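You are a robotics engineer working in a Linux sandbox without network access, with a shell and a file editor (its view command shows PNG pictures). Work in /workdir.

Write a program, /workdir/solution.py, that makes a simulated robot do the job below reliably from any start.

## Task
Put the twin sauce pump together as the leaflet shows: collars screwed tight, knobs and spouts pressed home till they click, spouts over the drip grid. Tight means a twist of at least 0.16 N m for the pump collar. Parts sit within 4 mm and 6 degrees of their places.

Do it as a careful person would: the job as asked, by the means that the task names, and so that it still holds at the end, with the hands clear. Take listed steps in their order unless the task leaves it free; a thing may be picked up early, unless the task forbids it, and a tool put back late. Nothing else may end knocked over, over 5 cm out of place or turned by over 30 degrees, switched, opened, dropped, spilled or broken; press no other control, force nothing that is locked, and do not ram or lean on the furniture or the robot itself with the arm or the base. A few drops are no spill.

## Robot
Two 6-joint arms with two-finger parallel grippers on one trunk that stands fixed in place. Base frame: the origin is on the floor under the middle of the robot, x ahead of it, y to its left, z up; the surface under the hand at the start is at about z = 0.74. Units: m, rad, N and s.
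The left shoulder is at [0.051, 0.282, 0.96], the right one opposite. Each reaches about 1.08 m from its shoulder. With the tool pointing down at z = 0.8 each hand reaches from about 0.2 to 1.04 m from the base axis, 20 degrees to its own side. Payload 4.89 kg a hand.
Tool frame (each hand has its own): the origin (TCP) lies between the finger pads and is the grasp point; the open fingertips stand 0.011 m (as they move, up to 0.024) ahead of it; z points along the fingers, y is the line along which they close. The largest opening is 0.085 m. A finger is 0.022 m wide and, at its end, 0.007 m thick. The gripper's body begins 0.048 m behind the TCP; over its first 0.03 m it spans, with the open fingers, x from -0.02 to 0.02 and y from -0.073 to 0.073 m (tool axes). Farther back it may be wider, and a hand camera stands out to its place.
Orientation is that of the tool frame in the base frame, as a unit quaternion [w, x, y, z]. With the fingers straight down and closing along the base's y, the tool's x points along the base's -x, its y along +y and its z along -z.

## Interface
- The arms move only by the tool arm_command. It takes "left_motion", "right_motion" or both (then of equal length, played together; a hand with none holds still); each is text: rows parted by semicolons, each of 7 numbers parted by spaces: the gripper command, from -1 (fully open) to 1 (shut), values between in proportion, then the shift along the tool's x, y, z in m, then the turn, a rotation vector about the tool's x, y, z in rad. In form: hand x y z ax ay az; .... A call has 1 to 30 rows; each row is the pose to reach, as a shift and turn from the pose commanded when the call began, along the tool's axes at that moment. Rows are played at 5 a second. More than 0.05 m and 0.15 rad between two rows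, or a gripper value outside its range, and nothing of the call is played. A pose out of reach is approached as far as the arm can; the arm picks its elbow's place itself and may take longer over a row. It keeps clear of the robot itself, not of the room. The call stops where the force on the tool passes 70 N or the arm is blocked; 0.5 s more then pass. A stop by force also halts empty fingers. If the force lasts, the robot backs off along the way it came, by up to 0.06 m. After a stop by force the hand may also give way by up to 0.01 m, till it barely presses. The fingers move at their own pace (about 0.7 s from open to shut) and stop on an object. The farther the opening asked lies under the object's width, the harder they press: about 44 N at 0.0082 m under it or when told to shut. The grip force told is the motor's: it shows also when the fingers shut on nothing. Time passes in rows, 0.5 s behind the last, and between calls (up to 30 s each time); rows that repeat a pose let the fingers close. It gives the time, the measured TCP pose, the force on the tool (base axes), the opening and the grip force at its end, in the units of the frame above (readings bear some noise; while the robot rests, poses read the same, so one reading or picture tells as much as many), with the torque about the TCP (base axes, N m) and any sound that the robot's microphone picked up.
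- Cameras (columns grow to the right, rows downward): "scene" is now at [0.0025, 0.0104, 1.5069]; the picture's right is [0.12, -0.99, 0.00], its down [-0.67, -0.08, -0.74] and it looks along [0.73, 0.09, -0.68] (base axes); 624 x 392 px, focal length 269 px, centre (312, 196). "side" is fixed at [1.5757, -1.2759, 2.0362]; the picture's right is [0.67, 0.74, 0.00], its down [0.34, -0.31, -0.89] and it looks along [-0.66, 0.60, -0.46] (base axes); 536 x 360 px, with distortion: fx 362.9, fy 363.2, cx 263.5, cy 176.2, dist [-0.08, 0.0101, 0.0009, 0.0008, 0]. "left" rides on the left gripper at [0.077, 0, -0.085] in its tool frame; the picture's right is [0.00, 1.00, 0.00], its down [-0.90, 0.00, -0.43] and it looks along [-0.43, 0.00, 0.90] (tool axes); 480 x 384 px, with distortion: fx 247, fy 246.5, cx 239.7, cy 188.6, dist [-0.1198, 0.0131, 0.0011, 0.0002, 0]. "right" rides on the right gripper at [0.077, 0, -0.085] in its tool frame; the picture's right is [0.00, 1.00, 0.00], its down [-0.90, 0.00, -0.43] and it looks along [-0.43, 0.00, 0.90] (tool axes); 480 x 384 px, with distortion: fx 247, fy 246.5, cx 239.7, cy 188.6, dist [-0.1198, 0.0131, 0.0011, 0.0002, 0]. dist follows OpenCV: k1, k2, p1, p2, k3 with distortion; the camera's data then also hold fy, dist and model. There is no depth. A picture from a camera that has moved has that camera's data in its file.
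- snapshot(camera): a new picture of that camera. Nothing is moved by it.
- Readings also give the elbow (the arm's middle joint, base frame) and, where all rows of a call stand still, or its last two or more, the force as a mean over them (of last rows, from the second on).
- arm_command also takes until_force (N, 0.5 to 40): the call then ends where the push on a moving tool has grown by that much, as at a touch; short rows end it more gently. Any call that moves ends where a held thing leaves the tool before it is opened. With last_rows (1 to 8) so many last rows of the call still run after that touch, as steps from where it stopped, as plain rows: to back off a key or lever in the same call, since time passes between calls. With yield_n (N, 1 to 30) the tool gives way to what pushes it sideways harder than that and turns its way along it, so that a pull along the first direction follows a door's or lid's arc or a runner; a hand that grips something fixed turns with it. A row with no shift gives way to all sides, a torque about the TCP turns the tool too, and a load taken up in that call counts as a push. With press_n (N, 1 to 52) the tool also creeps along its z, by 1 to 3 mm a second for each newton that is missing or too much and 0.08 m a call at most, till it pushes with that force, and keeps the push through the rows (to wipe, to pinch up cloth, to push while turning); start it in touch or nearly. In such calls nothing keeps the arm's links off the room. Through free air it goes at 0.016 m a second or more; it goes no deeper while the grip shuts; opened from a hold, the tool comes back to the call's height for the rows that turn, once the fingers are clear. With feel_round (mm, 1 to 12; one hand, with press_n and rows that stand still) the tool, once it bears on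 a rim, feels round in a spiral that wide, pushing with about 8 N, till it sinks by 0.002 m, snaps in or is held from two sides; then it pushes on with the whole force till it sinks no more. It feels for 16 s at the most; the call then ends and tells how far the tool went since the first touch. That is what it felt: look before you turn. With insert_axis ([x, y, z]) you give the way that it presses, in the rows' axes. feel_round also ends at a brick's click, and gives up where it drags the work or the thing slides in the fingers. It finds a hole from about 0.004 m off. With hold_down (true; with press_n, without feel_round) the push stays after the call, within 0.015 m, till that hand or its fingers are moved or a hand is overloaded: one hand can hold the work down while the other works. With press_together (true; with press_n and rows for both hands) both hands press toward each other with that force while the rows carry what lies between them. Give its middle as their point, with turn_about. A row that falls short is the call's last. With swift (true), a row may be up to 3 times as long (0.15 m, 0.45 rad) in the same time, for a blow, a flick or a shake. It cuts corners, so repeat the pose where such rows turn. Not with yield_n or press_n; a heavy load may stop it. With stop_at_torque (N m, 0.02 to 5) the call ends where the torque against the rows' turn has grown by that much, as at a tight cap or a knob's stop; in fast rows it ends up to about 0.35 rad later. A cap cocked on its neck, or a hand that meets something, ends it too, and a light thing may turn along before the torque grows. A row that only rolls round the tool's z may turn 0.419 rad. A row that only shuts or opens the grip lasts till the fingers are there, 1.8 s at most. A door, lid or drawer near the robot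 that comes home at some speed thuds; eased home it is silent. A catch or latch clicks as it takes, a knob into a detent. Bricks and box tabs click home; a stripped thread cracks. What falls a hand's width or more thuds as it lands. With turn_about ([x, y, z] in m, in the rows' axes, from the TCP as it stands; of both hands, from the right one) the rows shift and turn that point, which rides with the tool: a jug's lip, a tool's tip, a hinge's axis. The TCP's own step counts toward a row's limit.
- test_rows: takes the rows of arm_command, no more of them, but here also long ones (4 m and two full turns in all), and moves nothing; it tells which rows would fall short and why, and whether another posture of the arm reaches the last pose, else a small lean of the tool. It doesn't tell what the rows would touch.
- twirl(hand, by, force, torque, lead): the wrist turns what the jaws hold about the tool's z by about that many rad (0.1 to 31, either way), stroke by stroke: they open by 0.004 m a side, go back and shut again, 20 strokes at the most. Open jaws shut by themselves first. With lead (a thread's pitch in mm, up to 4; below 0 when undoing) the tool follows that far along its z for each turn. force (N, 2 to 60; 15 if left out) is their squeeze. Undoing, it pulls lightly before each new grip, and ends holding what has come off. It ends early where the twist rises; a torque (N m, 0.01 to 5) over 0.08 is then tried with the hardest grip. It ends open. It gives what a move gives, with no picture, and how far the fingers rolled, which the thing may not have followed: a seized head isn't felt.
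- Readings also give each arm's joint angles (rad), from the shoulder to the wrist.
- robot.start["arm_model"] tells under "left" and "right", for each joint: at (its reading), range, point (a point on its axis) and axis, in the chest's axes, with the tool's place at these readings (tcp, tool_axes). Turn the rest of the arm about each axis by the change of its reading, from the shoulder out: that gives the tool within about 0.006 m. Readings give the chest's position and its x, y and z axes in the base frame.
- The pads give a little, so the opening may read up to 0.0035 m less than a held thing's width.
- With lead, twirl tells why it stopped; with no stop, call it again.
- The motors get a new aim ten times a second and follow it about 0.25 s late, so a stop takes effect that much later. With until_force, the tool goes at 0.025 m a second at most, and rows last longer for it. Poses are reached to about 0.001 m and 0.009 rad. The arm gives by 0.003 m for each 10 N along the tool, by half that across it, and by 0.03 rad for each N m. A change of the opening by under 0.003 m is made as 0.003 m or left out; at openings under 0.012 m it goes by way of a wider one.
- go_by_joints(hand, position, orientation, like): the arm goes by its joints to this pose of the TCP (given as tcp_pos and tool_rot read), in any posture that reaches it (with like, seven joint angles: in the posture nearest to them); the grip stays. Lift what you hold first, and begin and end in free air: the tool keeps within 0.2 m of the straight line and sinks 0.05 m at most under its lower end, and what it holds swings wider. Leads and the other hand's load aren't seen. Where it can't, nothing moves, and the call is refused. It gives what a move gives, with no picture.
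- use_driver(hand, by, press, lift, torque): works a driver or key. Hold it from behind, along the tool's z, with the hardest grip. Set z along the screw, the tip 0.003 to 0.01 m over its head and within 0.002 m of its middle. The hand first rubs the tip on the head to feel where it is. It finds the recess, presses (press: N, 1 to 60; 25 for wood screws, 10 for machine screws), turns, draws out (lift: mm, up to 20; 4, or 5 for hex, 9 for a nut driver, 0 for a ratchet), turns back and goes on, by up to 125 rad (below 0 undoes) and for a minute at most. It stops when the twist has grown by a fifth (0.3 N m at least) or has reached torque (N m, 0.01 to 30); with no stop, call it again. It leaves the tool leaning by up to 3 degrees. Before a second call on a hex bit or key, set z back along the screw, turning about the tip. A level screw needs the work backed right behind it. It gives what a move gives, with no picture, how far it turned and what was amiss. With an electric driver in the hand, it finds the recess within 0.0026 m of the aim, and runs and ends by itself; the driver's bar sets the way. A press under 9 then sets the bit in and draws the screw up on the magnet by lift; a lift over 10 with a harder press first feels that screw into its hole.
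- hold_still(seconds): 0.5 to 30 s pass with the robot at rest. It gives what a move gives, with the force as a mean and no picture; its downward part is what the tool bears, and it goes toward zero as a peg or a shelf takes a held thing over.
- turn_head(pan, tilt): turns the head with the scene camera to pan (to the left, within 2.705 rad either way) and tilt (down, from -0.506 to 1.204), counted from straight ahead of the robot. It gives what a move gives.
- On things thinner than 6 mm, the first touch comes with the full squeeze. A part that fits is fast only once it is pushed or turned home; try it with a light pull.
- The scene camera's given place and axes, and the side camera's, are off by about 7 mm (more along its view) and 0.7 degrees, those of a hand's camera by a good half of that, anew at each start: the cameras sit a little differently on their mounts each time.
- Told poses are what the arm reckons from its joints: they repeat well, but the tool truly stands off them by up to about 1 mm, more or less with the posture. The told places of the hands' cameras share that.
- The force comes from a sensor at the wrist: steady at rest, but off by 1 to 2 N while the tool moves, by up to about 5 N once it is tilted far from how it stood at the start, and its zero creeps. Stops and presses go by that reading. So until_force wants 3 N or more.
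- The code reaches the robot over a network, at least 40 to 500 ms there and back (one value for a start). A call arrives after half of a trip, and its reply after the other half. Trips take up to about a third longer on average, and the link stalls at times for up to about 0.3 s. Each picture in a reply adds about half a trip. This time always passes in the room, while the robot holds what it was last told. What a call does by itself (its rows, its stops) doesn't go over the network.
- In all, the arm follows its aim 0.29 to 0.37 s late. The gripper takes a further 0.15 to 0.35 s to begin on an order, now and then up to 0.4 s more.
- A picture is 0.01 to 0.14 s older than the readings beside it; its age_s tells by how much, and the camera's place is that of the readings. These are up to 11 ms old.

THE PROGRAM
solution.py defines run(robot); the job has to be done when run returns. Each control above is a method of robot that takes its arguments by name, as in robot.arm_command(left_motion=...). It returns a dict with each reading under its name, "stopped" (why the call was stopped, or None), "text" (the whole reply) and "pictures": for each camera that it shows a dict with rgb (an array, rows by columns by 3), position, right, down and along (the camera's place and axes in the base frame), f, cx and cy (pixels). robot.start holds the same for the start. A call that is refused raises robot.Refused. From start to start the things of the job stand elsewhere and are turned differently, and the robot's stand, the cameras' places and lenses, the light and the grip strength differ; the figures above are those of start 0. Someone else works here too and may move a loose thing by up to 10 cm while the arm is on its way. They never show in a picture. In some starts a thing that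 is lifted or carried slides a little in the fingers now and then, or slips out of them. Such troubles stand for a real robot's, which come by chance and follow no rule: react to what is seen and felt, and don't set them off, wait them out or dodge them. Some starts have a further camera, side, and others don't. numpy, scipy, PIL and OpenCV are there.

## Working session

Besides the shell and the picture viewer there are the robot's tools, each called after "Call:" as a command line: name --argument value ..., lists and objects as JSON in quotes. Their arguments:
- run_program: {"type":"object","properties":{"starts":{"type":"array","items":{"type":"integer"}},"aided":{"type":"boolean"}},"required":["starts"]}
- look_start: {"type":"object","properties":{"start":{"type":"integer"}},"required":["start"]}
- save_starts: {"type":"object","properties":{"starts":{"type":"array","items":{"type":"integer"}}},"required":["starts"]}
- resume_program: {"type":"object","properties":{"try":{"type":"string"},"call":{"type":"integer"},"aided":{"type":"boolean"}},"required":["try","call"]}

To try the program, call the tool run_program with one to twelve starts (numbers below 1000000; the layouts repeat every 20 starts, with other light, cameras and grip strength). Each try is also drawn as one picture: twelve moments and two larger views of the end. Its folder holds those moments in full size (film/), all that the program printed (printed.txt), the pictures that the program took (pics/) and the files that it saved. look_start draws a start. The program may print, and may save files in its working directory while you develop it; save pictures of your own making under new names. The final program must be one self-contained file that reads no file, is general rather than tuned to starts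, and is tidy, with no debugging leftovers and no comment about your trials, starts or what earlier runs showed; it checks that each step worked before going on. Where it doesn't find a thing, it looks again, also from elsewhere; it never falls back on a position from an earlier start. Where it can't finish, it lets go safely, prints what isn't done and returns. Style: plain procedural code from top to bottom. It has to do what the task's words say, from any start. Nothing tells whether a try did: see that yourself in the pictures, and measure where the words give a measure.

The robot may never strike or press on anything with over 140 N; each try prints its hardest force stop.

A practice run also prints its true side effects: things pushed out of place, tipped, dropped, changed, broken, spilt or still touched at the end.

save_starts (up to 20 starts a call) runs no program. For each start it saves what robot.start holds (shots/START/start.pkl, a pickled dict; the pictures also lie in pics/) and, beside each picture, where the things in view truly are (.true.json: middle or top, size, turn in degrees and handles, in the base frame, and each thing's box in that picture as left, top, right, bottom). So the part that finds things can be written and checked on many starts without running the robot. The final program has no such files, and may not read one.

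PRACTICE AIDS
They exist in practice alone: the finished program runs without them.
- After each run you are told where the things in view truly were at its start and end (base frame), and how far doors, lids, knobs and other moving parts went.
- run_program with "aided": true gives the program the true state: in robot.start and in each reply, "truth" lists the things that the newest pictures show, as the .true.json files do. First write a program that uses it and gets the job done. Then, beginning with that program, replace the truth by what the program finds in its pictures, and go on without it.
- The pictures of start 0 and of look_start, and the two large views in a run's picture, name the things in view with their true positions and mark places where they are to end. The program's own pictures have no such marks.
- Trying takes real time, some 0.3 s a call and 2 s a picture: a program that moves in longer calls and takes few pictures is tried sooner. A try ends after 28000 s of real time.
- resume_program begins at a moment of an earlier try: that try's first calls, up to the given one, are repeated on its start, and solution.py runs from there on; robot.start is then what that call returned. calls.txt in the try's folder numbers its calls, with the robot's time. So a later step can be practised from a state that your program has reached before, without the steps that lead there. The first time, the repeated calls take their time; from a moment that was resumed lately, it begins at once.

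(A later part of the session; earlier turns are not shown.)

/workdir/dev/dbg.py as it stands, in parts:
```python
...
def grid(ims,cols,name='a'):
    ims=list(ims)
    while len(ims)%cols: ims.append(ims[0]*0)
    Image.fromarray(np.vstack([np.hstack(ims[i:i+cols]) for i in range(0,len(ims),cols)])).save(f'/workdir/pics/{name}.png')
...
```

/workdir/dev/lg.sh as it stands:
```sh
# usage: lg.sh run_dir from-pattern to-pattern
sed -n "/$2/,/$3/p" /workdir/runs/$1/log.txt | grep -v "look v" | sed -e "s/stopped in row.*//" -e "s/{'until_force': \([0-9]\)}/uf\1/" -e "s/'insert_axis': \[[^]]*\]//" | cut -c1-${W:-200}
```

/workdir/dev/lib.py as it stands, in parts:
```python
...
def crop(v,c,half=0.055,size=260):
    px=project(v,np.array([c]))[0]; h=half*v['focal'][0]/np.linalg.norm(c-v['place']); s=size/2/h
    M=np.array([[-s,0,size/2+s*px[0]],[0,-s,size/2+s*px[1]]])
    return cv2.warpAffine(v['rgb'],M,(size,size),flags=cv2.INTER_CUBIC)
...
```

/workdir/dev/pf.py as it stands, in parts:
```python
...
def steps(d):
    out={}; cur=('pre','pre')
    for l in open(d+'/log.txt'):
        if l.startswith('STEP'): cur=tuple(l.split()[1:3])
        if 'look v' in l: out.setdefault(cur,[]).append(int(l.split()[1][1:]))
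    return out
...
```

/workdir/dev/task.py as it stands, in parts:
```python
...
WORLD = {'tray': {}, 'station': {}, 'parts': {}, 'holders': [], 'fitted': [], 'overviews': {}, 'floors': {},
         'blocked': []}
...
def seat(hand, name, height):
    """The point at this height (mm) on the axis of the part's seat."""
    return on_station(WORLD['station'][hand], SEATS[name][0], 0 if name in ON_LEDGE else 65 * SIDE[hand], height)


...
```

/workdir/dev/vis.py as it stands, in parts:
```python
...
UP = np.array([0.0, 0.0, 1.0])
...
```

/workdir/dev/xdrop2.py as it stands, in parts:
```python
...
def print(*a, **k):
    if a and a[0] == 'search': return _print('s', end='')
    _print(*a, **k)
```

Call:
run_program --starts '[106,107,108,109,110,111,112,113,114,115,116,117]'

```text
start 106: the program ran to its end; ended at 1347 s after 667 calls; force stops 0; side effects: none; picture: runs/032_start106/film.png
truly, at the start (base frame, m): sauce pump station middle [0.905, 0.068, 0.815], turned -88.0 degrees; pump cylinder middle [0.91, 0.44, 0.788], turned -90.0 degrees; valve ball middle [0.75, 0.355, 0.753], turned -90.0 degrees; pump spring middle [0.83, 0.44, 0.766], turned -90.0 degrees; pump plunger middle [0.91, 0.355, 0.791], turned -90.0 degrees; portion ring middle [0.75, 0.44, 0.751], turned -90.0 degrees; ketchup sign middle [0.75, 0.27, 0.765], turned -90.0 degrees; pump cylinder middle [0.915, -0.183, 0.788], turned -91.0 degrees; valve ball middle [0.753, -0.265, 0.753], turned -91.0 degrees; pump spring middle [0.835, -0.181, 0.766], turned -91.0 degrees; pump plunger middle [0.913, -0.268, 0.791], turned -91.0 degrees; portion ring middle [0.755, -0.18, 0.751], turned -91.0 degrees; mustard sign middle [0.751, -0.35, 0.765], turned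 -91.0 degrees; drip pan middle [0.685, 0.355, 0.754], turned -90.0 degrees; drip grid middle [0.688, -0.263, 0.76], turned -91.0 degrees; pump collar middle [0.83, 0.355, 0.752], turned -90.0 degrees
truly, at the end (base frame, m): sauce pump station middle [0.899, 0.067, 0.815], turned -91.0 degrees; pump cylinder middle [0.951, 0.13, 0.848], turned -92.0 degrees; pump spring middle [0.951, 0.129, 0.83], turned -99.0 degrees; pump plunger middle [0.951, 0.13, 0.9], turned -96.0 degrees; portion ring middle [0.951, 0.129, 0.903], turned -91.0 degrees; ketchup sign middle [0.996, 0.129, 0.896], turned -91.0 degrees; pump cylinder middle [0.948, 0.0, 0.848], turned -93.0 degrees; pump plunger middle [0.948, 0.0, 0.9], turned -91.0 degrees; portion ring middle [0.948, 0.001, 0.903], turned -92.0 degrees; mustard sign middle [0.994, 0.0, 0.896], turned -91.0 degrees; drip pan middle [0.832, 0.067, 0.764], turned -91.0 degrees; drip grid middle [0.832, 0.067, 0.774], turned -91.0 degrees; pump collar middle [0.951, 0.13, 0.888], turned -84.0 degrees; red pump knob middle [0.951, 0.13, 0.95], turned -91.0 degrees; pump spout middle [0.863, 0.132, 0.916], turned -90.0 degrees; pump collar middle [0.948, 0.001, 0.888], turned -94.0 degrees
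All parts are fitted.

start 107: the program ran to its end; ended at 1706 s after 769 calls; force stops 0; side effects: none; picture: runs/032_start107/film.png
truly, at the start (base frame, m): sauce pump station middle [0.934, 0.061, 0.815], turned -85.0 degrees; pump cylinder middle [0.913, 0.442, 0.788], turned -92.0 degrees; valve ball middle [0.751, 0.363, 0.753], turned -92.0 degrees; pump spring middle [0.833, 0.445, 0.766], turned -92.0 degrees; pump plunger middle [0.91, 0.358, 0.791], turned -92.0 degrees; portion ring middle [0.753, 0.448, 0.751], turned -92.0 degrees; ketchup sign middle [0.748, 0.278, 0.765], turned -92.0 degrees; pump cylinder middle [0.91, -0.172, 0.788], turned -89.0 degrees; valve ball middle [0.751, -0.259, 0.753], turned -89.0 degrees; pump spring middle [0.83, -0.173, 0.766], turned -89.0 degrees; pump plunger middle [0.911, -0.257, 0.791], turned -89.0 degrees; portion ring middle [0.75, -0.174, 0.751], turned -89.0 degrees; mustard sign middle [0.752, -0.344, 0.765], turned -89.0 degrees; drip pan middle [0.686, 0.365, 0.754], turned -92.0 degrees; drip grid middle [0.686, -0.26, 0.76], turned -89.0 degrees; pump collar middle [0.831, 0.36, 0.752], turned -92.0 degrees
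truly, at the end (base frame, m): sauce pump station middle [0.928, 0.064, 0.815], turned -90.0 degrees; pump cylinder middle [0.979, 0.128, 0.848], turned -90.0 degrees; pump plunger middle [0.979, 0.128, 0.9], turned -89.0 degrees; portion ring middle [0.979, 0.128, 0.903], turned -90.0 degrees; ketchup sign middle [1.024, 0.128, 0.896], turned -90.0 degrees; pump cylinder middle [0.978, -0.001, 0.848], turned -91.0 degrees; pump spring middle [0.978, 0.0, 0.83], turned -86.0 degrees; pump plunger middle [0.978, -0.002, 0.9], turned -91.0 degrees; portion ring middle [0.977, -0.002, 0.903], turned -91.0 degrees; mustard sign middle [1.023, -0.002, 0.896], turned -90.0 degrees; drip pan middle [0.861, 0.063, 0.764], turned -90.0 degrees; drip grid middle [0.861, 0.064, 0.774], turned -90.0 degrees; pump collar middle [0.978, 0.128, 0.888], turned -77.0 degrees; red pump knob middle [0.979, 0.128, 0.95], turned -91.0 degrees; pump spout middle [0.89, 0.129, 0.916], turned -90.0 degrees; pump collar middle [0.978, -0.002, 0.888], turned -82.0 degrees
search left knob
All parts are fitted.

start 108: the program ran to its end; ended at 1920 s after 801 calls; force stops 0; side effects: none; picture: runs/032_start108/film.png
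truly, at the start (base frame, m): sauce pump station middle [0.916, 0.057, 0.815], turned -83.0 degrees; pump cylinder middle [0.909, 0.44, 0.788], turned -90.0 degrees; valve ball middle [0.748, 0.356, 0.753], turned -90.0 degrees; pump spring middle [0.829, 0.441, 0.766], turned -90.0 degrees; pump plunger middle [0.908, 0.355, 0.791], turned -90.0 degrees; portion ring middle [0.749, 0.441, 0.751], turned -90.0 degrees; ketchup sign middle [0.748, 0.271, 0.765], turned -90.0 degrees; pump cylinder middle [0.91, -0.17, 0.788], turned -90.0 degrees; valve ball middle [0.75, -0.255, 0.753], turned -90.0 degrees; pump spring middle [0.83, -0.17, 0.766], turned -90.0 degrees; pump plunger middle [0.91, -0.255, 0.791], turned -90.0 degrees; portion ring middle [0.75, -0.17, 0.751], turned -90.0 degrees; mustard sign middle [0.75, -0.34, 0.765], turned -90.0 degrees; drip pan middle [0.683, 0.357, 0.754], turned -90.0 degrees; drip grid middle [0.685, -0.255, 0.76], turned -90.0 degrees; pump collar middle [0.828, 0.356, 0.752], turned -90.0 degrees
truly, at the end (base frame, m): sauce pump station middle [0.911, 0.06, 0.815], turned -86.0 degrees; pump cylinder middle [0.957, 0.128, 0.848], turned -86.0 degrees; pump spring middle [0.957, 0.127, 0.83], turned -90.0 degrees; pump plunger middle [0.957, 0.128, 0.9], turned -91.0 degrees; portion ring middle [0.957, 0.127, 0.903], turned -87.0 degrees; ketchup sign middle [1.003, 0.131, 0.896], turned -86.0 degrees; pump cylinder middle [0.965, -0.001, 0.848], turned -88.0 degrees; pump plunger middle [0.966, -0.001, 0.9], turned -95.0 degrees; portion ring middle [0.965, -0.001, 0.903], turned -87.0 degrees; mustard sign middle [1.012, 0.002, 0.896], turned -86.0 degrees; drip pan middle [0.844, 0.055, 0.764], turned -86.0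 degrees; drip grid middle [0.845, 0.055, 0.774], turned -86.0 degrees; pump collar middle [0.957, 0.128, 0.888], turned -79.0 degrees; red pump knob middle [0.957, 0.128, 0.95], turned -87.0 degrees; pump spout middle [0.869, 0.123, 0.916], turned -87.0 degrees; pump collar middle [0.965, -0.001, 0.888], turned -79.0 degrees
slide right sign [ 0.   0.  -3.5]
SLIP call 617 [array([912.2, 270.7, 879.9])] stopped in row 7 (left hand): 
search left spout
slide left spout [3.9 0.  5.4]
All parts are fitted.

start 109: the program ran to its end; ended at 970 s after 419 calls; force stops 0; side effects: none; picture: runs/032_start109/film.png
truly, at the start (base frame, m): sauce pump station middle [0.905, 0.051, 0.815], turned -89.0 degrees; pump cylinder middle [0.91, 0.44, 0.788], turned -90.0 degrees; valve ball middle [0.75, 0.355, 0.753], turned -90.0 degrees; pump spring middle [0.83, 0.44, 0.766], turned -90.0 degrees; pump plunger middle [0.91, 0.355, 0.791], turned -90.0 degrees; portion ring middle [0.75, 0.44, 0.751], turned -90.0 degrees; ketchup sign middle [0.75, 0.27, 0.765], turned -90.0 degrees; pump cylinder middle [0.91, -0.17, 0.788], turned -90.0 degrees; valve ball middle [0.75, -0.255, 0.753], turned -90.0 degrees; pump spring middle [0.83, -0.17, 0.766], turned -90.0 degrees; pump plunger middle [0.91, -0.255, 0.791], turned -90.0 degrees; portion ring middle [0.75, -0.17, 0.751], turned -90.0 degrees; mustard sign middle [0.75, -0.34, 0.765], turned -90.0 degrees; drip pan middle [0.685, 0.355, 0.754], turned -90.0 degrees; drip grid middle [0.685, -0.255, 0.76], turned -90.0 degrees; pump collar middle [0.83, 0.355, 0.752], turned -90.0 degrees
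truly, at the end (base frame, m): sauce pump station middle [0.899, 0.052, 0.815], turned -91.0 degrees; pump cylinder middle [0.95, 0.117, 0.848], turned -102.0 degrees; pump spring middle [0.949, 0.116, 0.831], turned -102.0 degrees; pump plunger middle [0.95, 0.117, 0.901], turned -123.0 degrees; portion ring middle [0.75, 0.44, 0.751], turned -90.0 degrees; ketchup sign middle [0.75, 0.27, 0.765], turned -90.0 degrees; pump cylinder middle [0.949, -0.013, 0.848], turned -91.0 degrees; pump plunger middle [0.949, -0.013, 0.9], turned -96.0 degrees; portion ring middle [0.75, -0.17, 0.751], turned -90.0 degrees; mustard sign middle [0.75, -0.34, 0.765], turned -90.0 degrees; drip pan middle [0.832, 0.052, 0.764], turned -91.0 degrees; drip grid middle [0.831, 0.052, 0.774], turned -90.0 degrees; pump collar middle [0.95, 0.117, 0.894], turned 1.0 degrees; red pump knob middle [0.807, 0.27, 0.756], turned -90.0 degrees; pump spout middle [0.89, 0.27, 0.785], turned -90.0 degrees; pump collar middle [0.83, -0.255, 0.752], turned -90.0 degrees
slide left pan [ 0.   0.  -3.7]
slide left plunger [  0.    0.  -10.4]
slide left collar [ 0.   0.  -3.2]
Stopped: the left collar does not get tight.
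Not fitted: left collar, right collar, left ring, right ring, left knob, right knob, left sign, right sign, left spout, right spout

start 110: the program ran to its end; ended at 1560 s after 702 calls; force stops 0; side effects: none; picture: runs/032_start110/film.png
truly, at the start (base frame, m): sauce pump station middle [0.942, 0.054, 0.815], turned -84.0 degrees; pump cylinder middle [0.91, 0.44, 0.788], turned -90.0 degrees; valve ball middle [0.75, 0.355, 0.753], turned -90.0 degrees; pump spring middle [0.83, 0.44, 0.766], turned -90.0 degrees; pump plunger middle [0.91, 0.355, 0.791], turned -90.0 degrees; portion ring middle [0.75, 0.44, 0.751], turned -90.0 degrees; ketchup sign middle [0.75, 0.27, 0.765], turned -90.0 degrees; pump cylinder middle [0.91, -0.17, 0.788], turned -90.0 degrees; valve ball middle [0.75, -0.255, 0.753], turned -90.0 degrees; pump spring middle [0.83, -0.17, 0.766], turned -90.0 degrees; pump plunger middle [0.91, -0.255, 0.791], turned -90.0 degrees; portion ring middle [0.75, -0.17, 0.751], turned -90.0 degrees; mustard sign middle [0.75, -0.34, 0.765], turned -90.0 degrees; drip pan middle [0.685, 0.355, 0.754], turned -90.0 degrees; drip grid middle [0.685, -0.255, 0.76], turned -90.0 degrees; pump collar middle [0.83, 0.355, 0.752], turned -90.0 degrees
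truly, at the end (base frame, m): sauce pump station middle [0.937, 0.056, 0.815], turned -89.0 degrees; pump cylinder middle [0.987, 0.121, 0.848], turned -88.0 degrees; pump plunger middle [0.987, 0.121, 0.9], turned -88.0 degrees; portion ring middle [0.987, 0.121, 0.903], turned -89.0 degrees; ketchup sign middle [1.032, 0.121, 0.896], turned -89.0 degrees; pump cylinder middle [0.988, -0.008, 0.848], turned -92.0 degrees; pump plunger middle [0.987, -0.008, 0.9], turned -89.0 degrees; portion ring middle [0.986, -0.008, 0.903], turned -90.0 degrees; mustard sign middle [1.033, -0.008, 0.896], turned -90.0 degrees; drip pan middle [0.87, 0.054, 0.764], turned -89.0 degrees; drip grid middle [0.869, 0.055, 0.774], turned -89.0 degrees; pump collar middle [0.986, 0.121, 0.888], turned -81.0 degrees; red pump knob middle [0.987, 0.121, 0.95], turned -89.0 degrees; pump spout middle [0.898, 0.12, 0.916], turned -89.0 degrees; pump collar middle [0.988, -0.009, 0.888], turned -80.0 degrees; yellow pump knob middle [0.987, -0.008, 0.95], turned -90.0 degrees
search left pan
slide right grid [ 0.   0.  -3.4]
All parts are fitted.

start 111: the program ran to its end; ended at 1287 s after 688 calls; force stops 0; side effects: none; picture: runs/032_start111/film.png
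truly, at the start (base frame, m): sauce pump station middle [0.892, 0.059, 0.815], turned -88.0 degrees; pump cylinder middle [0.91, 0.44, 0.788], turned -90.0 degrees; valve ball middle [0.75, 0.355, 0.753], turned -90.0 degrees; pump spring middle [0.83, 0.44, 0.766], turned -90.0 degrees; pump plunger middle [0.91, 0.355, 0.791], turned -90.0 degrees; portion ring middle [0.75, 0.44, 0.751], turned -90.0 degrees; ketchup sign middle [0.75, 0.27, 0.765], turned -90.0 degrees; pump cylinder middle [0.915, -0.17, 0.788], turned -90.0 degrees; valve ball middle [0.755, -0.255, 0.753], turned -90.0 degrees; pump spring middle [0.835, -0.17, 0.766], turned -90.0 degrees; pump plunger middle [0.915, -0.255, 0.791], turned -90.0 degrees; portion ring middle [0.755, -0.17, 0.751], turned -90.0 degrees; mustard sign middle [0.755, -0.34, 0.765], turned -90.0 degrees; drip pan middle [0.685, 0.355, 0.754], turned -90.0 degrees; drip grid middle [0.69, -0.255, 0.76], turned -90.0 degrees; pump collar middle [0.83, 0.355, 0.752], turned -90.0 degrees
truly, at the end (base frame, m): sauce pump station middle [0.886, 0.059, 0.815], turned -89.0 degrees; pump cylinder middle [0.935, 0.124, 0.848], turned -89.0 degrees; pump spring middle [0.934, 0.123, 0.83], turned -89.0 degrees; pump plunger middle [0.935, 0.124, 0.9], turned -89.0 degrees; portion ring middle [0.934, 0.124, 0.903], turned -89.0 degrees; ketchup sign middle [0.982, 0.125, 0.896], turned -89.0 degrees; pump cylinder middle [0.936, -0.005, 0.848], turned -88.0 degrees; pump spring middle [0.936, -0.004, 0.83], turned -85.0 degrees; pump plunger middle [0.936, -0.005, 0.9], turned -85.0 degrees; portion ring middle [0.936, -0.005, 0.903], turned -93.0 degrees; mustard sign middle [0.982, -0.004, 0.896], turned -89.0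 degrees; drip pan middle [0.819, 0.057, 0.764], turned -89.0 degrees; drip grid middle [0.818, 0.058, 0.774], turned -89.0 degrees; pump collar middle [0.935, 0.125, 0.888], turned -81.0 degrees; red pump knob middle [0.935, 0.124, 0.95], turned -89.0 degrees; pump spout middle [0.847, 0.123, 0.916], turned -88.0 degrees
All parts are fitted.

start 112: the program ran to its end; ended at 1432 s after 716 calls; force stops 0; side effects: none; picture: runs/032_start112/film.png
truly, at the start (base frame, m): sauce pump station middle [0.877, 0.049, 0.815], turned -93.0 degrees; pump cylinder middle [0.91, 0.44, 0.788], turned -90.0 degrees; valve ball middle [0.75, 0.355, 0.753], turned -90.0 degrees; pump spring middle [0.83, 0.44, 0.766], turned -90.0 degrees; pump plunger middle [0.91, 0.355, 0.791], turned -90.0 degrees; portion ring middle [0.75, 0.44, 0.751], turned -90.0 degrees; ketchup sign middle [0.75, 0.27, 0.765], turned -90.0 degrees; pump cylinder middle [0.906, -0.167, 0.788], turned -87.0 degrees; valve ball middle [0.751, -0.261, 0.753], turned -87.0 degrees; pump spring middle [0.826, -0.172, 0.766], turned -87.0 degrees; pump plunger middle [0.911, -0.252, 0.791], turned -87.0 degrees; portion ring middle [0.746, -0.176, 0.751], turned -87.0 degrees; mustard sign middle [0.755, -0.346, 0.765], turned -87.0 degrees; drip pan middle [0.685, 0.355, 0.754], turned -90.0 degrees; drip grid middle [0.686, -0.264, 0.76], turned -87.0 degrees; pump collar middle [0.83, 0.355, 0.752], turned -90.0 degrees
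truly, at the end (base frame, m): sauce pump station middle [0.872, 0.054, 0.815], turned -90.0 degrees; pump cylinder middle [0.923, 0.118, 0.848], turned -92.0 degrees; pump spring middle [0.921, 0.118, 0.83], turned -89.0 degrees; pump plunger middle [0.923, 0.118, 0.9], turned -90.0 degrees; portion ring middle [0.922, 0.118, 0.903], turned -98.0 degrees; ketchup sign middle [0.968, 0.118, 0.896], turned -91.0 degrees; pump cylinder middle [0.921, -0.011, 0.848], turned -90.0 degrees; pump plunger middle [0.922, -0.011, 0.9], turned -90.0 degrees; portion ring middle [0.921, -0.011, 0.903], turned -91.0 degrees; mustard sign middle [0.967, -0.012, 0.896], turned -90.0 degrees; drip pan middle [0.804, 0.054, 0.764], turned -90.0 degrees; drip grid middle [0.805, 0.054, 0.774], turned -90.0 degrees; pump collar middle [0.923, 0.119, 0.888], turned -141.0 degrees; red pump knob middle [0.923, 0.118, 0.95], turned -91.0 degrees; pump spout middle [0.835, 0.12, 0.916], turned -92.0 degrees; pump collar middle [0.922, -0.011, 0.888], turned -82.0 degrees
search left cylinder
All parts are fitted.

start 113: the program ran to its end; ended at 1531 s after 679 calls; force stops 0; side effects: none; picture: runs/032_start113/film.png
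truly, at the start (base frame, m): sauce pump station middle [1.0, 0.056, 0.815], turned -80.0 degrees; pump cylinder middle [0.91, 0.44, 0.788], turned -90.0 degrees; valve ball middle [0.75, 0.355, 0.753], turned -90.0 degrees; pump spring middle [0.83, 0.44, 0.766], turned -90.0 degrees; pump plunger middle [0.91, 0.355, 0.791], turned -90.0 degrees; portion ring middle [0.75, 0.44, 0.751], turned -90.0 degrees; ketchup sign middle [0.75, 0.27, 0.765], turned -90.0 degrees; pump cylinder middle [0.916, -0.182, 0.788], turned -91.0 degrees; valve ball middle [0.755, -0.265, 0.753], turned -91.0 degrees; pump spring middle [0.836, -0.181, 0.766], turned -91.0 degrees; pump plunger middle [0.915, -0.267, 0.791], turned -91.0 degrees; portion ring middle [0.756, -0.18, 0.751], turned -91.0 degrees; mustard sign middle [0.754, -0.35, 0.765], turned -91.0 degrees; drip pan middle [0.685, 0.355, 0.754], turned -90.0 degrees; drip grid middle [0.69, -0.264, 0.76], turned -91.0 degrees; pump collar middle [0.83, 0.355, 0.752], turned -90.0 degrees
truly, at the end (base frame, m): sauce pump station middle [1.0, 0.058, 0.815], turned -90.0 degrees; pump cylinder middle [1.049, 0.123, 0.848], turned -89.0 degrees; pump plunger middle [1.049, 0.123, 0.9], turned -89.0 degrees; portion ring middle [1.049, 0.122, 0.903], turned -89.0 degrees; ketchup sign middle [1.097, 0.123, 0.896], turned -90.0 degrees; pump cylinder middle [1.05, -0.007, 0.848], turned -90.0 degrees; pump spring middle [1.05, -0.008, 0.83], turned -95.0 degrees; pump plunger middle [1.05, -0.006, 0.9], turned -90.0 degrees; portion ring middle [1.049, -0.006, 0.903], turned -90.0 degrees; mustard sign middle [1.096, -0.006, 0.896], turned -90.0 degrees; drip pan middle [0.932, 0.056, 0.764], turned -90.0 degrees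; drip grid middle [0.931, 0.058, 0.774], turned -90.0 degrees; pump collar middle [1.049, 0.123, 0.888], turned -83.0 degrees; red pump knob middle [1.049, 0.123, 0.95], turned -89.0 degrees; pump spout middle [0.961, 0.123, 0.916], turned -90.0 degrees; pump collar middle [1.05, -0.007, 0.888], turned -82.0 degrees
SLIP call 41 [array([797.9, 119. , 901.9]), array([798.6, -22.3, 904.7])] stopped in row 19 (right hand)
All parts are fitted.

start 114: the program ran to its end; ended at 1002 s after 461 calls; force stops 1, the hardest at 75 N; side effects: none; picture: runs/032_start114/film.png
truly, at the start (base frame, m): sauce pump station middle [0.878, 0.048, 0.815], turned -82.0 degrees; pump cylinder middle [0.91, 0.44, 0.788], turned -90.0 degrees; valve ball middle [0.75, 0.355, 0.753], turned -90.0 degrees; pump spring middle [0.83, 0.44, 0.766], turned -90.0 degrees; pump plunger middle [0.91, 0.355, 0.791], turned -90.0 degrees; portion ring middle [0.75, 0.44, 0.751], turned -90.0 degrees; ketchup sign middle [0.75, 0.27, 0.765], turned -90.0 degrees; pump cylinder middle [0.91, -0.17, 0.788], turned -90.0 degrees; valve ball middle [0.75, -0.255, 0.753], turned -90.0 degrees; pump spring middle [0.83, -0.17, 0.766], turned -90.0 degrees; pump plunger middle [0.91, -0.255, 0.791], turned -90.0 degrees; portion ring middle [0.75, -0.17, 0.751], turned -90.0 degrees; mustard sign middle [0.75, -0.34, 0.765], turned -90.0 degrees; drip pan middle [0.685, 0.355, 0.754], turned -90.0 degrees; drip grid middle [0.685, -0.255, 0.76], turned -90.0 degrees; pump collar middle [0.83, 0.355, 0.752], turned -90.0 degrees
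truly, at the end (base frame, m): sauce pump station middle [0.873, 0.052, 0.815], turned -88.0 degrees; pump cylinder middle [0.92, 0.119, 0.848], turned -88.0 degrees; pump spring middle [0.919, 0.119, 0.83], turned -86.0 degrees; pump plunger middle [0.92, 0.119, 0.9], turned -89.0 degrees; portion ring middle [0.75, 0.44, 0.751], turned -90.0 degrees; ketchup sign middle [0.75, 0.27, 0.765], turned -90.0 degrees; pump cylinder middle [0.925, -0.011, 0.848], turned -4.0 degrees; pump plunger middle [0.925, -0.01, 0.901], turned -174.0 degrees; portion ring middle [0.75, -0.17, 0.751], turned -90.0 degrees; mustard sign middle [0.75, -0.34, 0.765], turned -90.0 degrees; drip pan middle [0.806, 0.049, 0.764], turned -88.0 degrees; drip grid middle [0.807, 0.048, 0.774], turned -87.0 degrees; pump collar middle [0.92, 0.119, 0.888], turned -79.0 degrees; red pump knob middle [0.807, 0.27, 0.756], turned -90.0 degrees; pump spout middle [0.89, 0.27, 0.785], turned -90.0 degrees; pump collar middle [0.926, -0.011, 0.894], turned 69.0 degrees
search right collar
Stopped: the right collar does not get tight.
Not fitted: right collar, left ring, right ring, left knob, right knob, left sign, right sign, left spout, right spout

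start 115: the program ran to its end; ended at 1296 s after 700 calls; force stops 0; side effects: none; picture: runs/032_start115/film.png
truly, at the start (base frame, m): sauce pump station middle [0.867, 0.061, 0.815], turned -86.0 degrees; pump cylinder middle [0.91, 0.441, 0.788], turned -90.0 degrees; valve ball middle [0.75, 0.356, 0.753], turned -90.0 degrees; pump spring middle [0.83, 0.441, 0.766], turned -90.0 degrees; pump plunger middle [0.91, 0.356, 0.791], turned -90.0 degrees; portion ring middle [0.75, 0.441, 0.751], turned -90.0 degrees; ketchup sign middle [0.75, 0.271, 0.765], turned -90.0 degrees; pump cylinder middle [0.91, -0.17, 0.788], turned -90.0 degrees; valve ball middle [0.75, -0.255, 0.753], turned -90.0 degrees; pump spring middle [0.83, -0.17, 0.766], turned -90.0 degrees; pump plunger middle [0.91, -0.255, 0.791], turned -90.0 degrees; portion ring middle [0.75, -0.17, 0.751], turned -90.0 degrees; mustard sign middle [0.75, -0.34, 0.765], turned -90.0 degrees; drip pan middle [0.685, 0.356, 0.754], turned -90.0 degrees; drip grid middle [0.685, -0.255, 0.76], turned -90.0 degrees; pump collar middle [0.83, 0.356, 0.752], turned -90.0 degrees
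truly, at the end (base frame, m): sauce pump station middle [0.861, 0.062, 0.815], turned -89.0 degrees; pump cylinder middle [0.91, 0.128, 0.848], turned -89.0 degrees; pump plunger middle [0.911, 0.128, 0.9], turned -89.0 degrees; portion ring middle [0.91, 0.127, 0.903], turned -89.0 degrees; ketchup sign middle [0.956, 0.129, 0.896], turned -89.0 degrees; pump cylinder middle [0.912, -0.002, 0.848], turned -90.0 degrees; pump plunger middle [0.913, -0.001, 0.9], turned -90.0 degrees; portion ring middle [0.912, -0.002, 0.903], turned -91.0 degrees; mustard sign middle [0.958, -0.001, 0.896], turned -89.0 degrees; drip pan middle [0.793, 0.06, 0.764], turned -89.0 degrees; drip grid middle [0.792, 0.062, 0.774], turned -89.0 degrees; pump collar middle [0.91, 0.128, 0.888], turned -82.0 degrees; red pump knob middle [0.911, 0.128, 0.95], turned -89.0 degrees; pump spout middle [0.822, 0.127, 0.916], turned -90.0 degrees; pump collar middle [0.912, -0.002, 0.888], turned -83.0 degrees; yellow pump knob middle [0.913, -0.001, 0.95], turned -90.0 degrees
search right ring
All parts are fitted.

start 116: the program ran to its end; ended at 1526 s after 719 calls; force stops 0; side effects: none; picture: runs/032_start116/film.png
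truly, at the start (base frame, m): sauce pump station middle [0.948, 0.045, 0.815], turned -90.0 degrees; pump cylinder middle [0.907, 0.442, 0.788], turned -89.0 degrees; valve ball middle [0.749, 0.355, 0.753], turned -89.0 degrees; pump spring middle [0.827, 0.441, 0.766], turned -89.0 degrees; pump plunger middle [0.909, 0.357, 0.791], turned -89.0 degrees; portion ring middle [0.747, 0.44, 0.751], turned -89.0 degrees; ketchup sign middle [0.75, 0.27, 0.765], turned -89.0 degrees; pump cylinder middle [0.91, -0.17, 0.788], turned -90.0 degrees; valve ball middle [0.75, -0.255, 0.753], turned -90.0 degrees; pump spring middle [0.83, -0.17, 0.766], turned -90.0 degrees; pump plunger middle [0.91, -0.255, 0.791], turned -90.0 degrees; portion ring middle [0.75, -0.17, 0.751], turned -90.0 degrees; mustard sign middle [0.75, -0.34, 0.765], turned -90.0 degrees; drip pan middle [0.684, 0.354, 0.754], turned -89.0 degrees; drip grid middle [0.685, -0.255, 0.76], turned -90.0 degrees; pump collar middle [0.829, 0.356, 0.752], turned -89.0 degrees
truly, at the end (base frame, m): sauce pump station middle [0.943, 0.046, 0.815], turned -92.0 degrees; pump cylinder middle [0.995, 0.109, 0.848], turned -92.0 degrees; pump plunger middle [0.995, 0.109, 0.9], turned -92.0 degrees; portion ring middle [0.995, 0.108, 0.903], turned -91.0 degrees; ketchup sign middle [1.041, 0.107, 0.896], turned -91.0 degrees; pump cylinder middle [0.991, -0.021, 0.848], turned -91.0 degrees; pump spring middle [0.99, -0.021, 0.83], turned -96.0 degrees; pump plunger middle [0.991, -0.021, 0.9], turned -92.0 degrees; portion ring middle [0.991, -0.021, 0.903], turned -92.0 degrees; mustard sign middle [1.036, -0.022, 0.896], turned -92.0 degrees; drip pan middle [0.876, 0.047, 0.764], turned -92.0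 degrees; drip grid middle [0.875, 0.047, 0.774], turned -92.0 degrees; pump collar middle [0.995, 0.109, 0.888], turned -86.0 degrees; red pump knob middle [0.995, 0.109, 0.95], turned -91.0 degrees; pump spout middle [0.907, 0.112, 0.916], turned -92.0 degrees; pump collar middle [0.991, -0.021, 0.888], turned -85.0 degrees
search right spring
All parts are fitted.

start 117: the program ran to its end; ended at 1458 s after 734 calls; force stops 0; side effects: none; picture: runs/032_start117/film.png
truly, at the start (base frame, m): sauce pump station middle [0.951, 0.051, 0.815], turned -77.0 degrees; pump cylinder middle [0.91, 0.44, 0.788], turned -90.0 degrees; valve ball middle [0.75, 0.355, 0.753], turned -90.0 degrees; pump spring middle [0.83, 0.44, 0.766], turned -90.0 degrees; pump plunger middle [0.91, 0.355, 0.791], turned -90.0 degrees; portion ring middle [0.75, 0.44, 0.751], turned -90.0 degrees; ketchup sign middle [0.75, 0.27, 0.765], turned -90.0 degrees; pump cylinder middle [0.902, -0.171, 0.788], turned -87.0 degrees; valve ball middle [0.747, -0.265, 0.753], turned -87.0 degrees; pump spring middle [0.822, -0.175, 0.766], turned -87.0 degrees; pump plunger middle [0.907, -0.256, 0.791], turned -87.0 degrees; portion ring middle [0.742, -0.18, 0.751], turned -87.0 degrees; mustard sign middle [0.752, -0.35, 0.765], turned -87.0 degrees; drip pan middle [0.685, 0.355, 0.754], turned -90.0 degrees; drip grid middle [0.682, -0.269, 0.76], turned -87.0 degrees; pump collar middle [0.83, 0.355, 0.752], turned -90.0 degrees
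truly, at the end (base frame, m): sauce pump station middle [0.945, 0.053, 0.815], turned -88.0 degrees; pump cylinder middle [0.993, 0.12, 0.848], turned -86.0 degrees; pump plunger middle [0.993, 0.119, 0.9], turned -88.0 degrees; portion ring middle [0.992, 0.119, 0.903], turned -88.0 degrees; ketchup sign middle [1.039, 0.121, 0.896], turned -88.0 degrees; pump cylinder middle [0.996, -0.01, 0.848], turned -88.0 degrees; pump plunger middle [0.997, -0.011, 0.9], turned -88.0 degrees; portion ring middle [0.997, -0.01, 0.903], turned -89.0 degrees; mustard sign middle [1.043, -0.009, 0.896], turned -88.0 degrees; drip pan middle [0.878, 0.05, 0.764], turned -88.0 degrees; drip grid middle [0.877, 0.051, 0.774], turned -88.0 degrees; pump collar middle [0.993, 0.119, 0.888], turned -81.0 degrees; red pump knob middle [0.993, 0.119, 0.95], turned -88.0 degrees; pump spout middle [0.905, 0.117, 0.916], turned -88.0 degrees; pump collar middle [0.997, -0.011, 0.888], turned -88.0 degrees; yellow pump knob middle [0.997, -0.011, 0.95], turned -89.0 degrees
search left spring
All parts are fitted.
```

```bash
cd /workdir/dev; W=330 sh lg.sh 032_start109 "STEP left collar" "END" | head -40; echo; W=330 sh lg.sh 032_start114 "STEP left collar" "END" | head -70
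```

```text
STEP left collar call 376 t 738.9
  overview
    locate collar 0.008 [830.6 355.2 743.9] [ 0.   0.  -0.1] s 0.51 m 0.51 n 88 
     384 left uf5 [830.7 357.2 810. ] F [-0.5, -0.1, -0.2] o 0.0744 g 0.0  
    locate collar 0.008 [830.4 355.2 743.8] [ 0.   0.  -0.1] s 0.49 m 0.49 n 88 
     387 left uf5 [829.8 356.  767.5] F [-0.4, 0.2, 0.4] o 0.0744 g 0.0  
  take [-0.5 -0.1 23.7] o 0.0559 [-0.  -0.  -0.1]
    locate station 0.004 [739.6  49.8 740.4] [ 0.   0.  -0.8] s 0.55 m 0.55 n 448 
  hold_as [ 0.   0.  -3.2] [0. 0. 0.] s 0.49 
     395 left uf5 [790.2 114.5 985. ] F [-0.7, 0.7, -0.7] o 0.0559 g 45.7  
     401 left uf5 [790.3 114.4 916.6] F [-0.5, -0.1, 1.0] o 0.0559 g 45.6 
      foot [ 50.3  66.6 149.3]
     402 left {'hand': 'left', 'by': 16, 'force': 20, 'torque': 0.25, 'lead': 3} [791.8 106.8 927.9] F [0.7, 0.6, -0.2] o 0.012 g 45.2 the grip shut on nothing ['fingers rolled: 2.967', 'strokes: 2']
     403 left {'hand': 'left', 'by': 16, 'force': 20, 'torque': 0.25, 'lead': 3} [792.8 107.5 928.9] F [-0.3, -0.5, -0.7] o 0.0184 g 0.1  ['fingers rolled: 16.005', 'strokes: 7']
     404 left {'hand': 'left', 'by': 16, 'force': 20, 'torque': 0.25, 'lead': 3} [793.  107.8 929.7] F [-0.4, 0.1, -0.8] o 0.0184 g 0.0  ['fingers rolled: 16.005', 'strokes: 7']
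STEP push back call 407 t 938.3
     410 right uf5 [606.4  51.3 758.5] F [-0.5, -0.3, 0.2] o 0.0852 g 0.1  
    locate station 0.15 [900.5  51.9 740.3] [ 0.   0.  -0.3] s 0.47 m 0.47 n 504 
    locate station 0.008 [899.7  51.8 740.2] [ 0.   0.  -0.6] s 0.53 m 0.53 n 512 
END 419 970.0

STEP left collar call 364 t 619.7
  overview
    locate collar 0.008 [830.9 354.7 743.9] [ 0.   0.  -0.3] s 0.47 m 0.47 n 88 
     372 left uf5 [831.4 353.8 809.4] F [-0.4, 0.1, -0.3] o 0.0739 g 0.2  
    locate collar 0.008 [830.7 354.7 743.8] [ 0.   0.  -0.3] s 0.45 m 0.45 n 88 
     375 left uf5 [831.  355.  767.7] F [0.1, 0.0, 0.3] o 0.0739 g 0.1  
  take [ 0.4  0.  24.1] o 0.0559 [-0.  -0.  -0.3]
    locate station 0.004 [738.9  51.6 740.4] [0.  0.  1.6] s 0.60 m 0.60 n 289 
     383 left uf5 [787.  117.7 981.8] F [-0.4, -0.3, 0.1] o 0.0559 g 38.3  
     389 left uf5 [787.1 118.4 910. ] F [0.2, -0.2, 0.4] o 0.0559 g 38.8 
      foot [ 49.8  65.3 145.6]
     390 left {'hand': 'left', 'by': 16, 'force': 20, 'torque': 0.25, 'lead': 3} [786.5 118.6 904.8] F [-0.4, -0.4, -0.2] o 0.0703 g 0.0 the twist at the wrist rose to the torque asked for ['fingers rolled: 12.427', 'strokes: 7']
STEP right collar call 394 t 729.9
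  overview
    locate collar 0.008 [ 828.7 -254.7  744. ] [0.  0.  0.3] s 0.58 m 0.58 n 88 
     402 right uf5 [ 829.8 -255.2  809.4] F [0.3, -0.7, 0.0] o 0.0739 g 0.1  
    locate collar 0.008 [ 829.3 -261.   744. ] [0.  0.  0.3] s 0.00 m 0.05 n 89 
  take None
  SEARCH right collar False
    locate collar 0.15 [ 775.4 -287.8  744.1] [0.  0.  0.3] s 0.35 m 0.53 n 284 
    locate collar 0.008 [ 775.7 -287.8  744.1] [0.  0.  0.3] s 0.53 m 0.53 n 88 
     426 right uf5 [ 776.7 -287.6  810.4] F [-0.3, -0.4, 0.2] o 0.0739 g 0.1  
    locate collar 0.008 [ 776.2 -288.2  744.1] [0.  0.  0.3] s 0.47 m 0.47 n 88 
     429 right uf5 [ 776.5 -288.4  767.9] F [-0.2, -0.4, -0.3] o 0.0739 g 0.1  
  take [ 0.1  0.  24. ] o 0.0559 [-0.   0.  64.8]
    locate station 0.004 [737.9  52.  740.3] [0.  0.  1.7] s 0.54 m 0.54 n 477 
     437 right uf5 [790.1 -10.8 981.5] F [-0.4, -0.5, -0.5] o 0.0559 g 39.0  
     443 right uf5 [790.2 -11.6 915.4] F [-0.2, -0.3, -0.5] o 0.0559 g 39.2 
      foot [ 50.5 -65.1 151.1]
     444 right {'hand': 'right', 'by': 16, 'force': 20, 'torque': 0.25, 'lead': 3} [784.6  -7.2 925.4] F [0.0, -1.5, -0.6] o 0.0504 g 1.8 the force on the tool passed its limit at 75 N (the readings are from after the stop); the commanded pose is n ['fingers rolled: 8.552', 'strokes: 4']
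     445 right {'hand': 'right', 'by': 16, 'force': 20, 'torque': 0.25, 'lead': 3} [790.3 -11.1 927.2] F [0.1, 0.0, -0.3] o 0.0185 g 0.0  ['fingers rolled: 16.005', 'strokes: 7']
     446 right {'hand': 'right', 'by': 16, 'force': 20, 'torque': 0.25, 'lead': 3} [789.7 -11.1 928. ] F [-0.1, -0.3, -0.1] o 0.0185 g 0.0  ['fingers rolled: 16.005', 'strokes: 7']
STEP push back call 449 t 974.4
     452 right uf5 [605.1  47.8 758.2] F [-0.1, 0.1, 0.3] o 0.0852 g 0.1  
    locate station 0.15 [871.7  51.7 739.7] [0.  0.  2.7] s 0.48 m 0.48 n 504 
    locate station 0.008 [871.7  52.  739.5] [0.  0.  2.6] s 0.53 m 0.53 n 501 
END 461 1002.5
```

```bash
cd /workdir/runs; for d in 032_* 028_*; do echo -n "$d "; grep "'by': 16" $d/log.txt | sed -e "s/.*'lead': 3} //" -e "s/F \[[^]]*\]//" | cut -c1-260 | head -3 | grep -o "^\[[^]]*\]\|rolled[^',]*" | tr -s ' ' | tr '\n' ' '; echo; done
```

```text
032_start106 [792.2 109.1 906.1] rolled: 12.305 [790.1 -21.2 904.6] rolled: 12.549 
032_start107 [789.2 117.2 904.6] rolled: 12.235 [788.2 -13. 905.4] rolled: 12.06 
032_start108 [785.7 119.7 905.5] rolled: 12.514 [792.5 -9.8 905.3] rolled: 12.095 
032_start109 [791.8 106.8 927.9] rolled: 2.967 [792.8 107.5 928.9] rolled: 16.005 [793. 107.8 929.7] rolled: 16.005 
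032_start110 [792.7 114.6 905.9] rolled: 12.409 [792.9 -15. 905.1] rolled: 12.078 
032_start111 [786. 114.3 905.5] rolled: 12.252 [787.2 -14.5 904.1] rolled: 12.13 
032_start112 [789.9 112.6 906.4] rolled: 13.09 [787. -17.8 904.9] rolled: 12.13 
032_start113 [788.6 111.3 904.6] rolled: 12.235 [789. -18.9 906.1] rolled: 12.531 
032_start114 [786.5 118.6 904.8] rolled: 12.427 [784.6 -7.2 925.4] rolled: 8.552 [790.3 -11.1 927.2] rolled: 16.005 
032_start115 [786.9 117.2 905.4] rolled: 12.252 [789.2 -12.5 905.3] rolled: 12.113 
032_start116 [792.6 111.5 905.9] rolled: 12.235 [787.1 -17.2 905.8] rolled: 12.043 
032_start117 [788.6 115.4 905.3] rolled: 11.432 [792.8 -14.5 905.1] rolled: 12.165 
028_start100 [794.5 110.9 907.2] rolled: 13.544 [787.7 -18.7 906.6] rolled: 12.06 
028_start101 [791.2 110.7 905.6] rolled: 12.235 [788.6 -20.8 905.5] rolled: 12.497 
028_start102 [789.3 110.1 905.2] rolled: 12.235 [787.7 -19.9 905.3] rolled: 12.165 
028_start103 [788. 113.5 904.6] rolled: 12.235 [786.5 -15.9 904.6] rolled: 12.584 
028_start104 [791. 113.4 904.9] rolled: 12.235 [788.1 -16.9 904.8] rolled: 12.095 
028_start105 [789.3 112.7 904.2] rolled: 14.399 [786.9 -17.1 903.8] rolled: 12.095 
```

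```bash
cd /workdir/runs; for d in 02[2-9]_* 03[0-2]_*; do [ -f $d/log.txt ] && awk -v d=$d '/^STEP/{on=($3=="collar"); h=""; f=""} on&&/hold_as/{h=$0; sub(/.*hold_as/,"",h); sub(/\].*/,"]",h)} on&&/  foot/{f=f $0} on&&/.by.: 16/{if(f){z=$0; sub(/.*lead.: 3. /,"",z); sub(/\].*/,"",z); r=$0; sub(/.*rolled: /,"",r); sub(/\047.*/,"",r); print d, f, h, "| " z, r}; f=""}' $d/log.txt; done | tr -s ' ' > /tmp/collars.txt; wc -l /tmp/collars.txt; python3 - <<'E'
import re,numpy as np
R=[]
for l in open('/tmp/collars.txt'):
    a=re.findall(r'foot \[([^\]]*)\]',l); f=np.array(a[-1].split(),float); r=float(l.split()[-1]); z=float(l.split()[-2])
    R.append((f[2],l.strip(),r,z))
print(np.round(np.percentile([r[0] for r in R],[0,5,25,50,75,90,95,100]),1))
for r in sorted(R)[-22:]: print(r[1][:150])
print()
for r in R:
    if not 11.9<r[2]<12.8 and r[0]<147: print(r[1][:150])
E
```

```text
72 /tmp/collars.txt
[144.6 144.9 145.4 145.7 146.2 146.7 148.5 151.1]
031_start9 foot [ 49.2 -65.3 146. ] | [788.1 -13.6 905. 12.113
028_start103 foot [ 49.1 -65.4 146.1] | [786.5 -15.9 904.6 12.584
032_start116 foot [ 49.6 65.7 146.1] | [792.6 111.5 905.9 12.235
030_start2 foot [ 50.4 65.1 146.2] | [788.9 110.4 903.6 12.252
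031_start8 foot [ 49.8 64.7 146.2] | [780.9 118.5 904.5 11.449
023_start31 foot [ 49.8 65.5 146.3] | [788.2 116.2 905. 12.322
031_start11 foot [ 49.5 65.1 146.3] | [788.3 115.5 905.5 12.235
032_start112 foot [ 49.9 64.8 146.3] | [789.9 112.6 906.4 13.09
026_start0 foot [ 49.3 64.8 146.4] | [789.1 114.8 905.4 12.252
028_start101 foot [ 49.6 -65.2 146.4] | [788.6 -20.8 905.5 12.497
028_start105 foot [ 49.8 64.8 146.4] | [789.3 112.7 904.2 14.399
028_start100 foot [ 49.9 64.9 146.5] | [794.5 110.9 907.2 13.544
032_start113 foot [ 49.3 64.9 146.5] | [788.6 111.3 904.6 12.235
023_start29 foot [ 49.5 65.1 146.6] | [787.3 115.5 906.2 13.456
030_start3 foot [ 49.2 65.1 146.7] | [792.4 111. 906.2 13.91
031_start12 foot [ 49.8 -65. 146.9] | [786.6 -16.8 905.7 13.84
028_start104 foot [ 48.9 65. 147.3] | [791. 113.4 904.9 12.235
030_start7 foot [ 50.3 65.1 147.9] | [789. 116.3 906.7 14.347
032_start109 foot [ 50.3 66.6 149.3] [ 0. 0. -3.2] | [791.8 106.8 927.9 2.967
030_start7 foot [ 50.5 -65. 150.1] | [789.9 -12.5 911. 13.84
025_start0 foot [ 50.5 -64.3 151.1] | [787.3 -18. 910.7 13.91
032_start114 foot [ 50.5 -65.1 151.1] | [784.6 -7.2 925.4 8.552

023_start29 foot [ 49.5 65.1 146.6] | [787.3 115.5 906.2 13.456
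025_start3 foot [ 50.3 -65.2 145.1] | [786.1 -18.4 910.3 13.84
028_start100 foot [ 49.9 64.9 146.5] | [794.5 110.9 907.2 13.544
028_start105 foot [ 49.8 64.8 146.4] | [789.3 112.7 904.2 14.399
030_start3 foot [ 49.2 65.1 146.7] | [792.4 111. 906.2 13.91
031_start12 foot [ 49.8 -65. 146.9] | [786.6 -16.8 905.7 13.84
031_start8 foot [ 49.8 64.7 146.2] | [780.9 118.5 904.5 11.449
032_start112 foot [ 49.9 64.8 146.3] | [789.9 112.6 906.4 13.09
032_start117 foot [ 50.5 65.2 145.5] | [788.6 115.4 905.3 11.432
```

```bash
cd /workdir/runs; ls 032_start114 | grep -v "^v\|^state"; ls 032_start114/film; sed -n '442,446p' 032_start114/calls.txt | cut -c1-400; grep "444 right" 032_start114/log.txt
```

```text
calls.txt
film
film.png
log.txt
pics
printed.txt
solution.py
00_0s.png
01_53s.png
02_81s.png
03_125s.png
04_156s.png
05_218s.png
06_276s.png
07_387s.png
08_482s.png
09_721s.png
10_845s.png
11_1002s.png
442 803.5 s arm_command
443 807.9 s arm_command
444 844.8 s twirl
445 905.9 s twirl
446 967.9 s twirl
     444 right {'hand': 'right', 'by': 16, 'force': 20, 'torque': 0.25, 'lead': 3} [784.6  -7.2 925.4] F [0.0, -1.5, -0.6] o 0.0504 g 1.8 the force on the tool passed its limit at 75 N (the readings are from after the stop); the commanded pose is n ['fingers rolled: 8.552', 'strokes: 4']
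```

```bash
cd /workdir/dev; cat > g40.py <<'E'
__name__='x'
exec(open('lib.py').read())
ims=[]
for d,h in (('032_start109','left'),('032_start114','right'),('032_start114','left')):
    d='/workdir/runs/'+d; n=steps(d)[h,'collar']
    for k in n[::-1]:
        v=lv(k,d)
        if v['opening']<0.06: break
    WORLD.update(v['D']['world']); ims.append(crop(v,seat(h,'collar',200),0.07,400))
    for k in n:
        v=lv(k,d)
        if 0.07<v['opening']<0.08: w=v
    ims.append(crop(w,w['tool'][0]*[1,1,0]+0.755*UP,0.05,400))
grid(ims[:4],4)
E
python3 g40.py; for s in 109 114; do grep -A12 "STEP .* cylinder\|STEP .* plunger" ../runs/032_start$s/log.txt | grep "STEP\|locate station"; grep "foot\|STEP" ../runs/032_start$s/log.txt | tr -s ' ' | tr '\n' ' ' | sed 's/STEP/\n/g' | cut -c1-150; done
```

```text
STEP left cylinder call 132 t 279.4
    locate station 0.004 [739.6  49.8 740.3] [ 0.   0.  -1.1] s 0.52 m 0.52 n 558 
STEP right cylinder call 156 t 329.4
    locate station 0.004 [739.8  49.4 740.6] [ 0.   0.  -0.6] s 0.56 m 0.56 n 502 
STEP left plunger call 318 t 631.4
    locate station 0.004 [739.5  49.9 740.7] [ 0.   0.  -0.8] s 0.54 m 0.54 n 467 
STEP right plunger call 347 t 684.8
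    locate station 0.004 [739.4  49.3 740.6] [ 0.   0.  -0.8] s 0.53 m 0.53 n 494 

 left pan call 57 t 141.0  foot [-70.8 -0.5 20.3] 
 right grid call 102 t 225.6  foot [-67.5 -0.4 18.5] 
 left cylinder call 132 t 279.4  foot [50.3 64.5 76.7] 
 right cylinder call 156 t 329.4  foot [ 49.6 -65. 76.3] 
 left ball call 185 t 383.0  foot [ 50.4 65. 149.5] 
 right ball call 216 t 437.9  foot [ 50.1 -64.6 148.7] 
 left spring call 247 t 492.7  foot [ 50.6 65.3 152.8]  foot [ 51.8 63.6 146.3]  foot [ 51.8 63.6 146.3]  foot [ 50.1 65. 145.8]  foot [ 46.4 62.7 127
 right spring call 287 t 576.9  foot [ 50.7 -65.4 128.6] 
 left plunger call 318 t 631.4  foot [ 50.9 65.9 113.8] 
 right plunger call 347 t 684.8  foot [ 50.6 -64.8 112.9] 
 left collar call 376 t 738.9  foot [ 50.3 66.6 149.3] 
 push back call 407 t 938.3 
STEP left cylinder call 132 t 245.9
    locate station 0.004 [738.8  51.7 740.5] [0.  0.  1.6] s 0.60 m 0.60 n 374 
STEP right cylinder call 161 t 295.3
    locate station 0.004 [737.1  51.7 740.4] [0.  0.  1.5] s 0.59 m 0.59 n 501 
STEP left plunger call 306 t 524.0
    locate station 0.004 [738.8  51.8 740.5] [0.  0.  1.6] s 0.61 m 0.61 n 307 
STEP right plunger call 335 t 571.3
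    locate station 0.004 [737.5  51.7 740.2] [0.  0.  1.5] s 0.58 m 0.58 n 490 

 left pan call 57 t 124.6  foot [-71.2 -0.4 20.6] 
 right grid call 102 t 200.0  foot [-67.6 -0.3 19.1] 
 left cylinder call 132 t 245.9  foot [50. 65.1 76.5] 
 right cylinder call 161 t 295.3  foot [ 49.9 -65. 76.6] 
 left ball call 186 t 339.2  foot [ 49.9 64.9 149.4] 
 right ball call 213 t 382.4  foot [ 50. -65.5 148.8] 
 left spring call 244 t 429.1  foot [ 49.8 65.4 128.9] 
 right spring call 275 t 477.3  foot [ 50. -65.2 129.3] 
 left plunger call 306 t 524.0  foot [ 50.5 65.2 112.2] 
 right plunger call 335 t 571.3  foot [ 50.3 -64.8 113. ] 
 left collar call 364 t 619.7  foot [ 49.8 65.3 145.6] 
 right collar call 394 t 729.9  foot [ 50.5 -65.1 151.1] 
 push back call 449 t 974.4 
```

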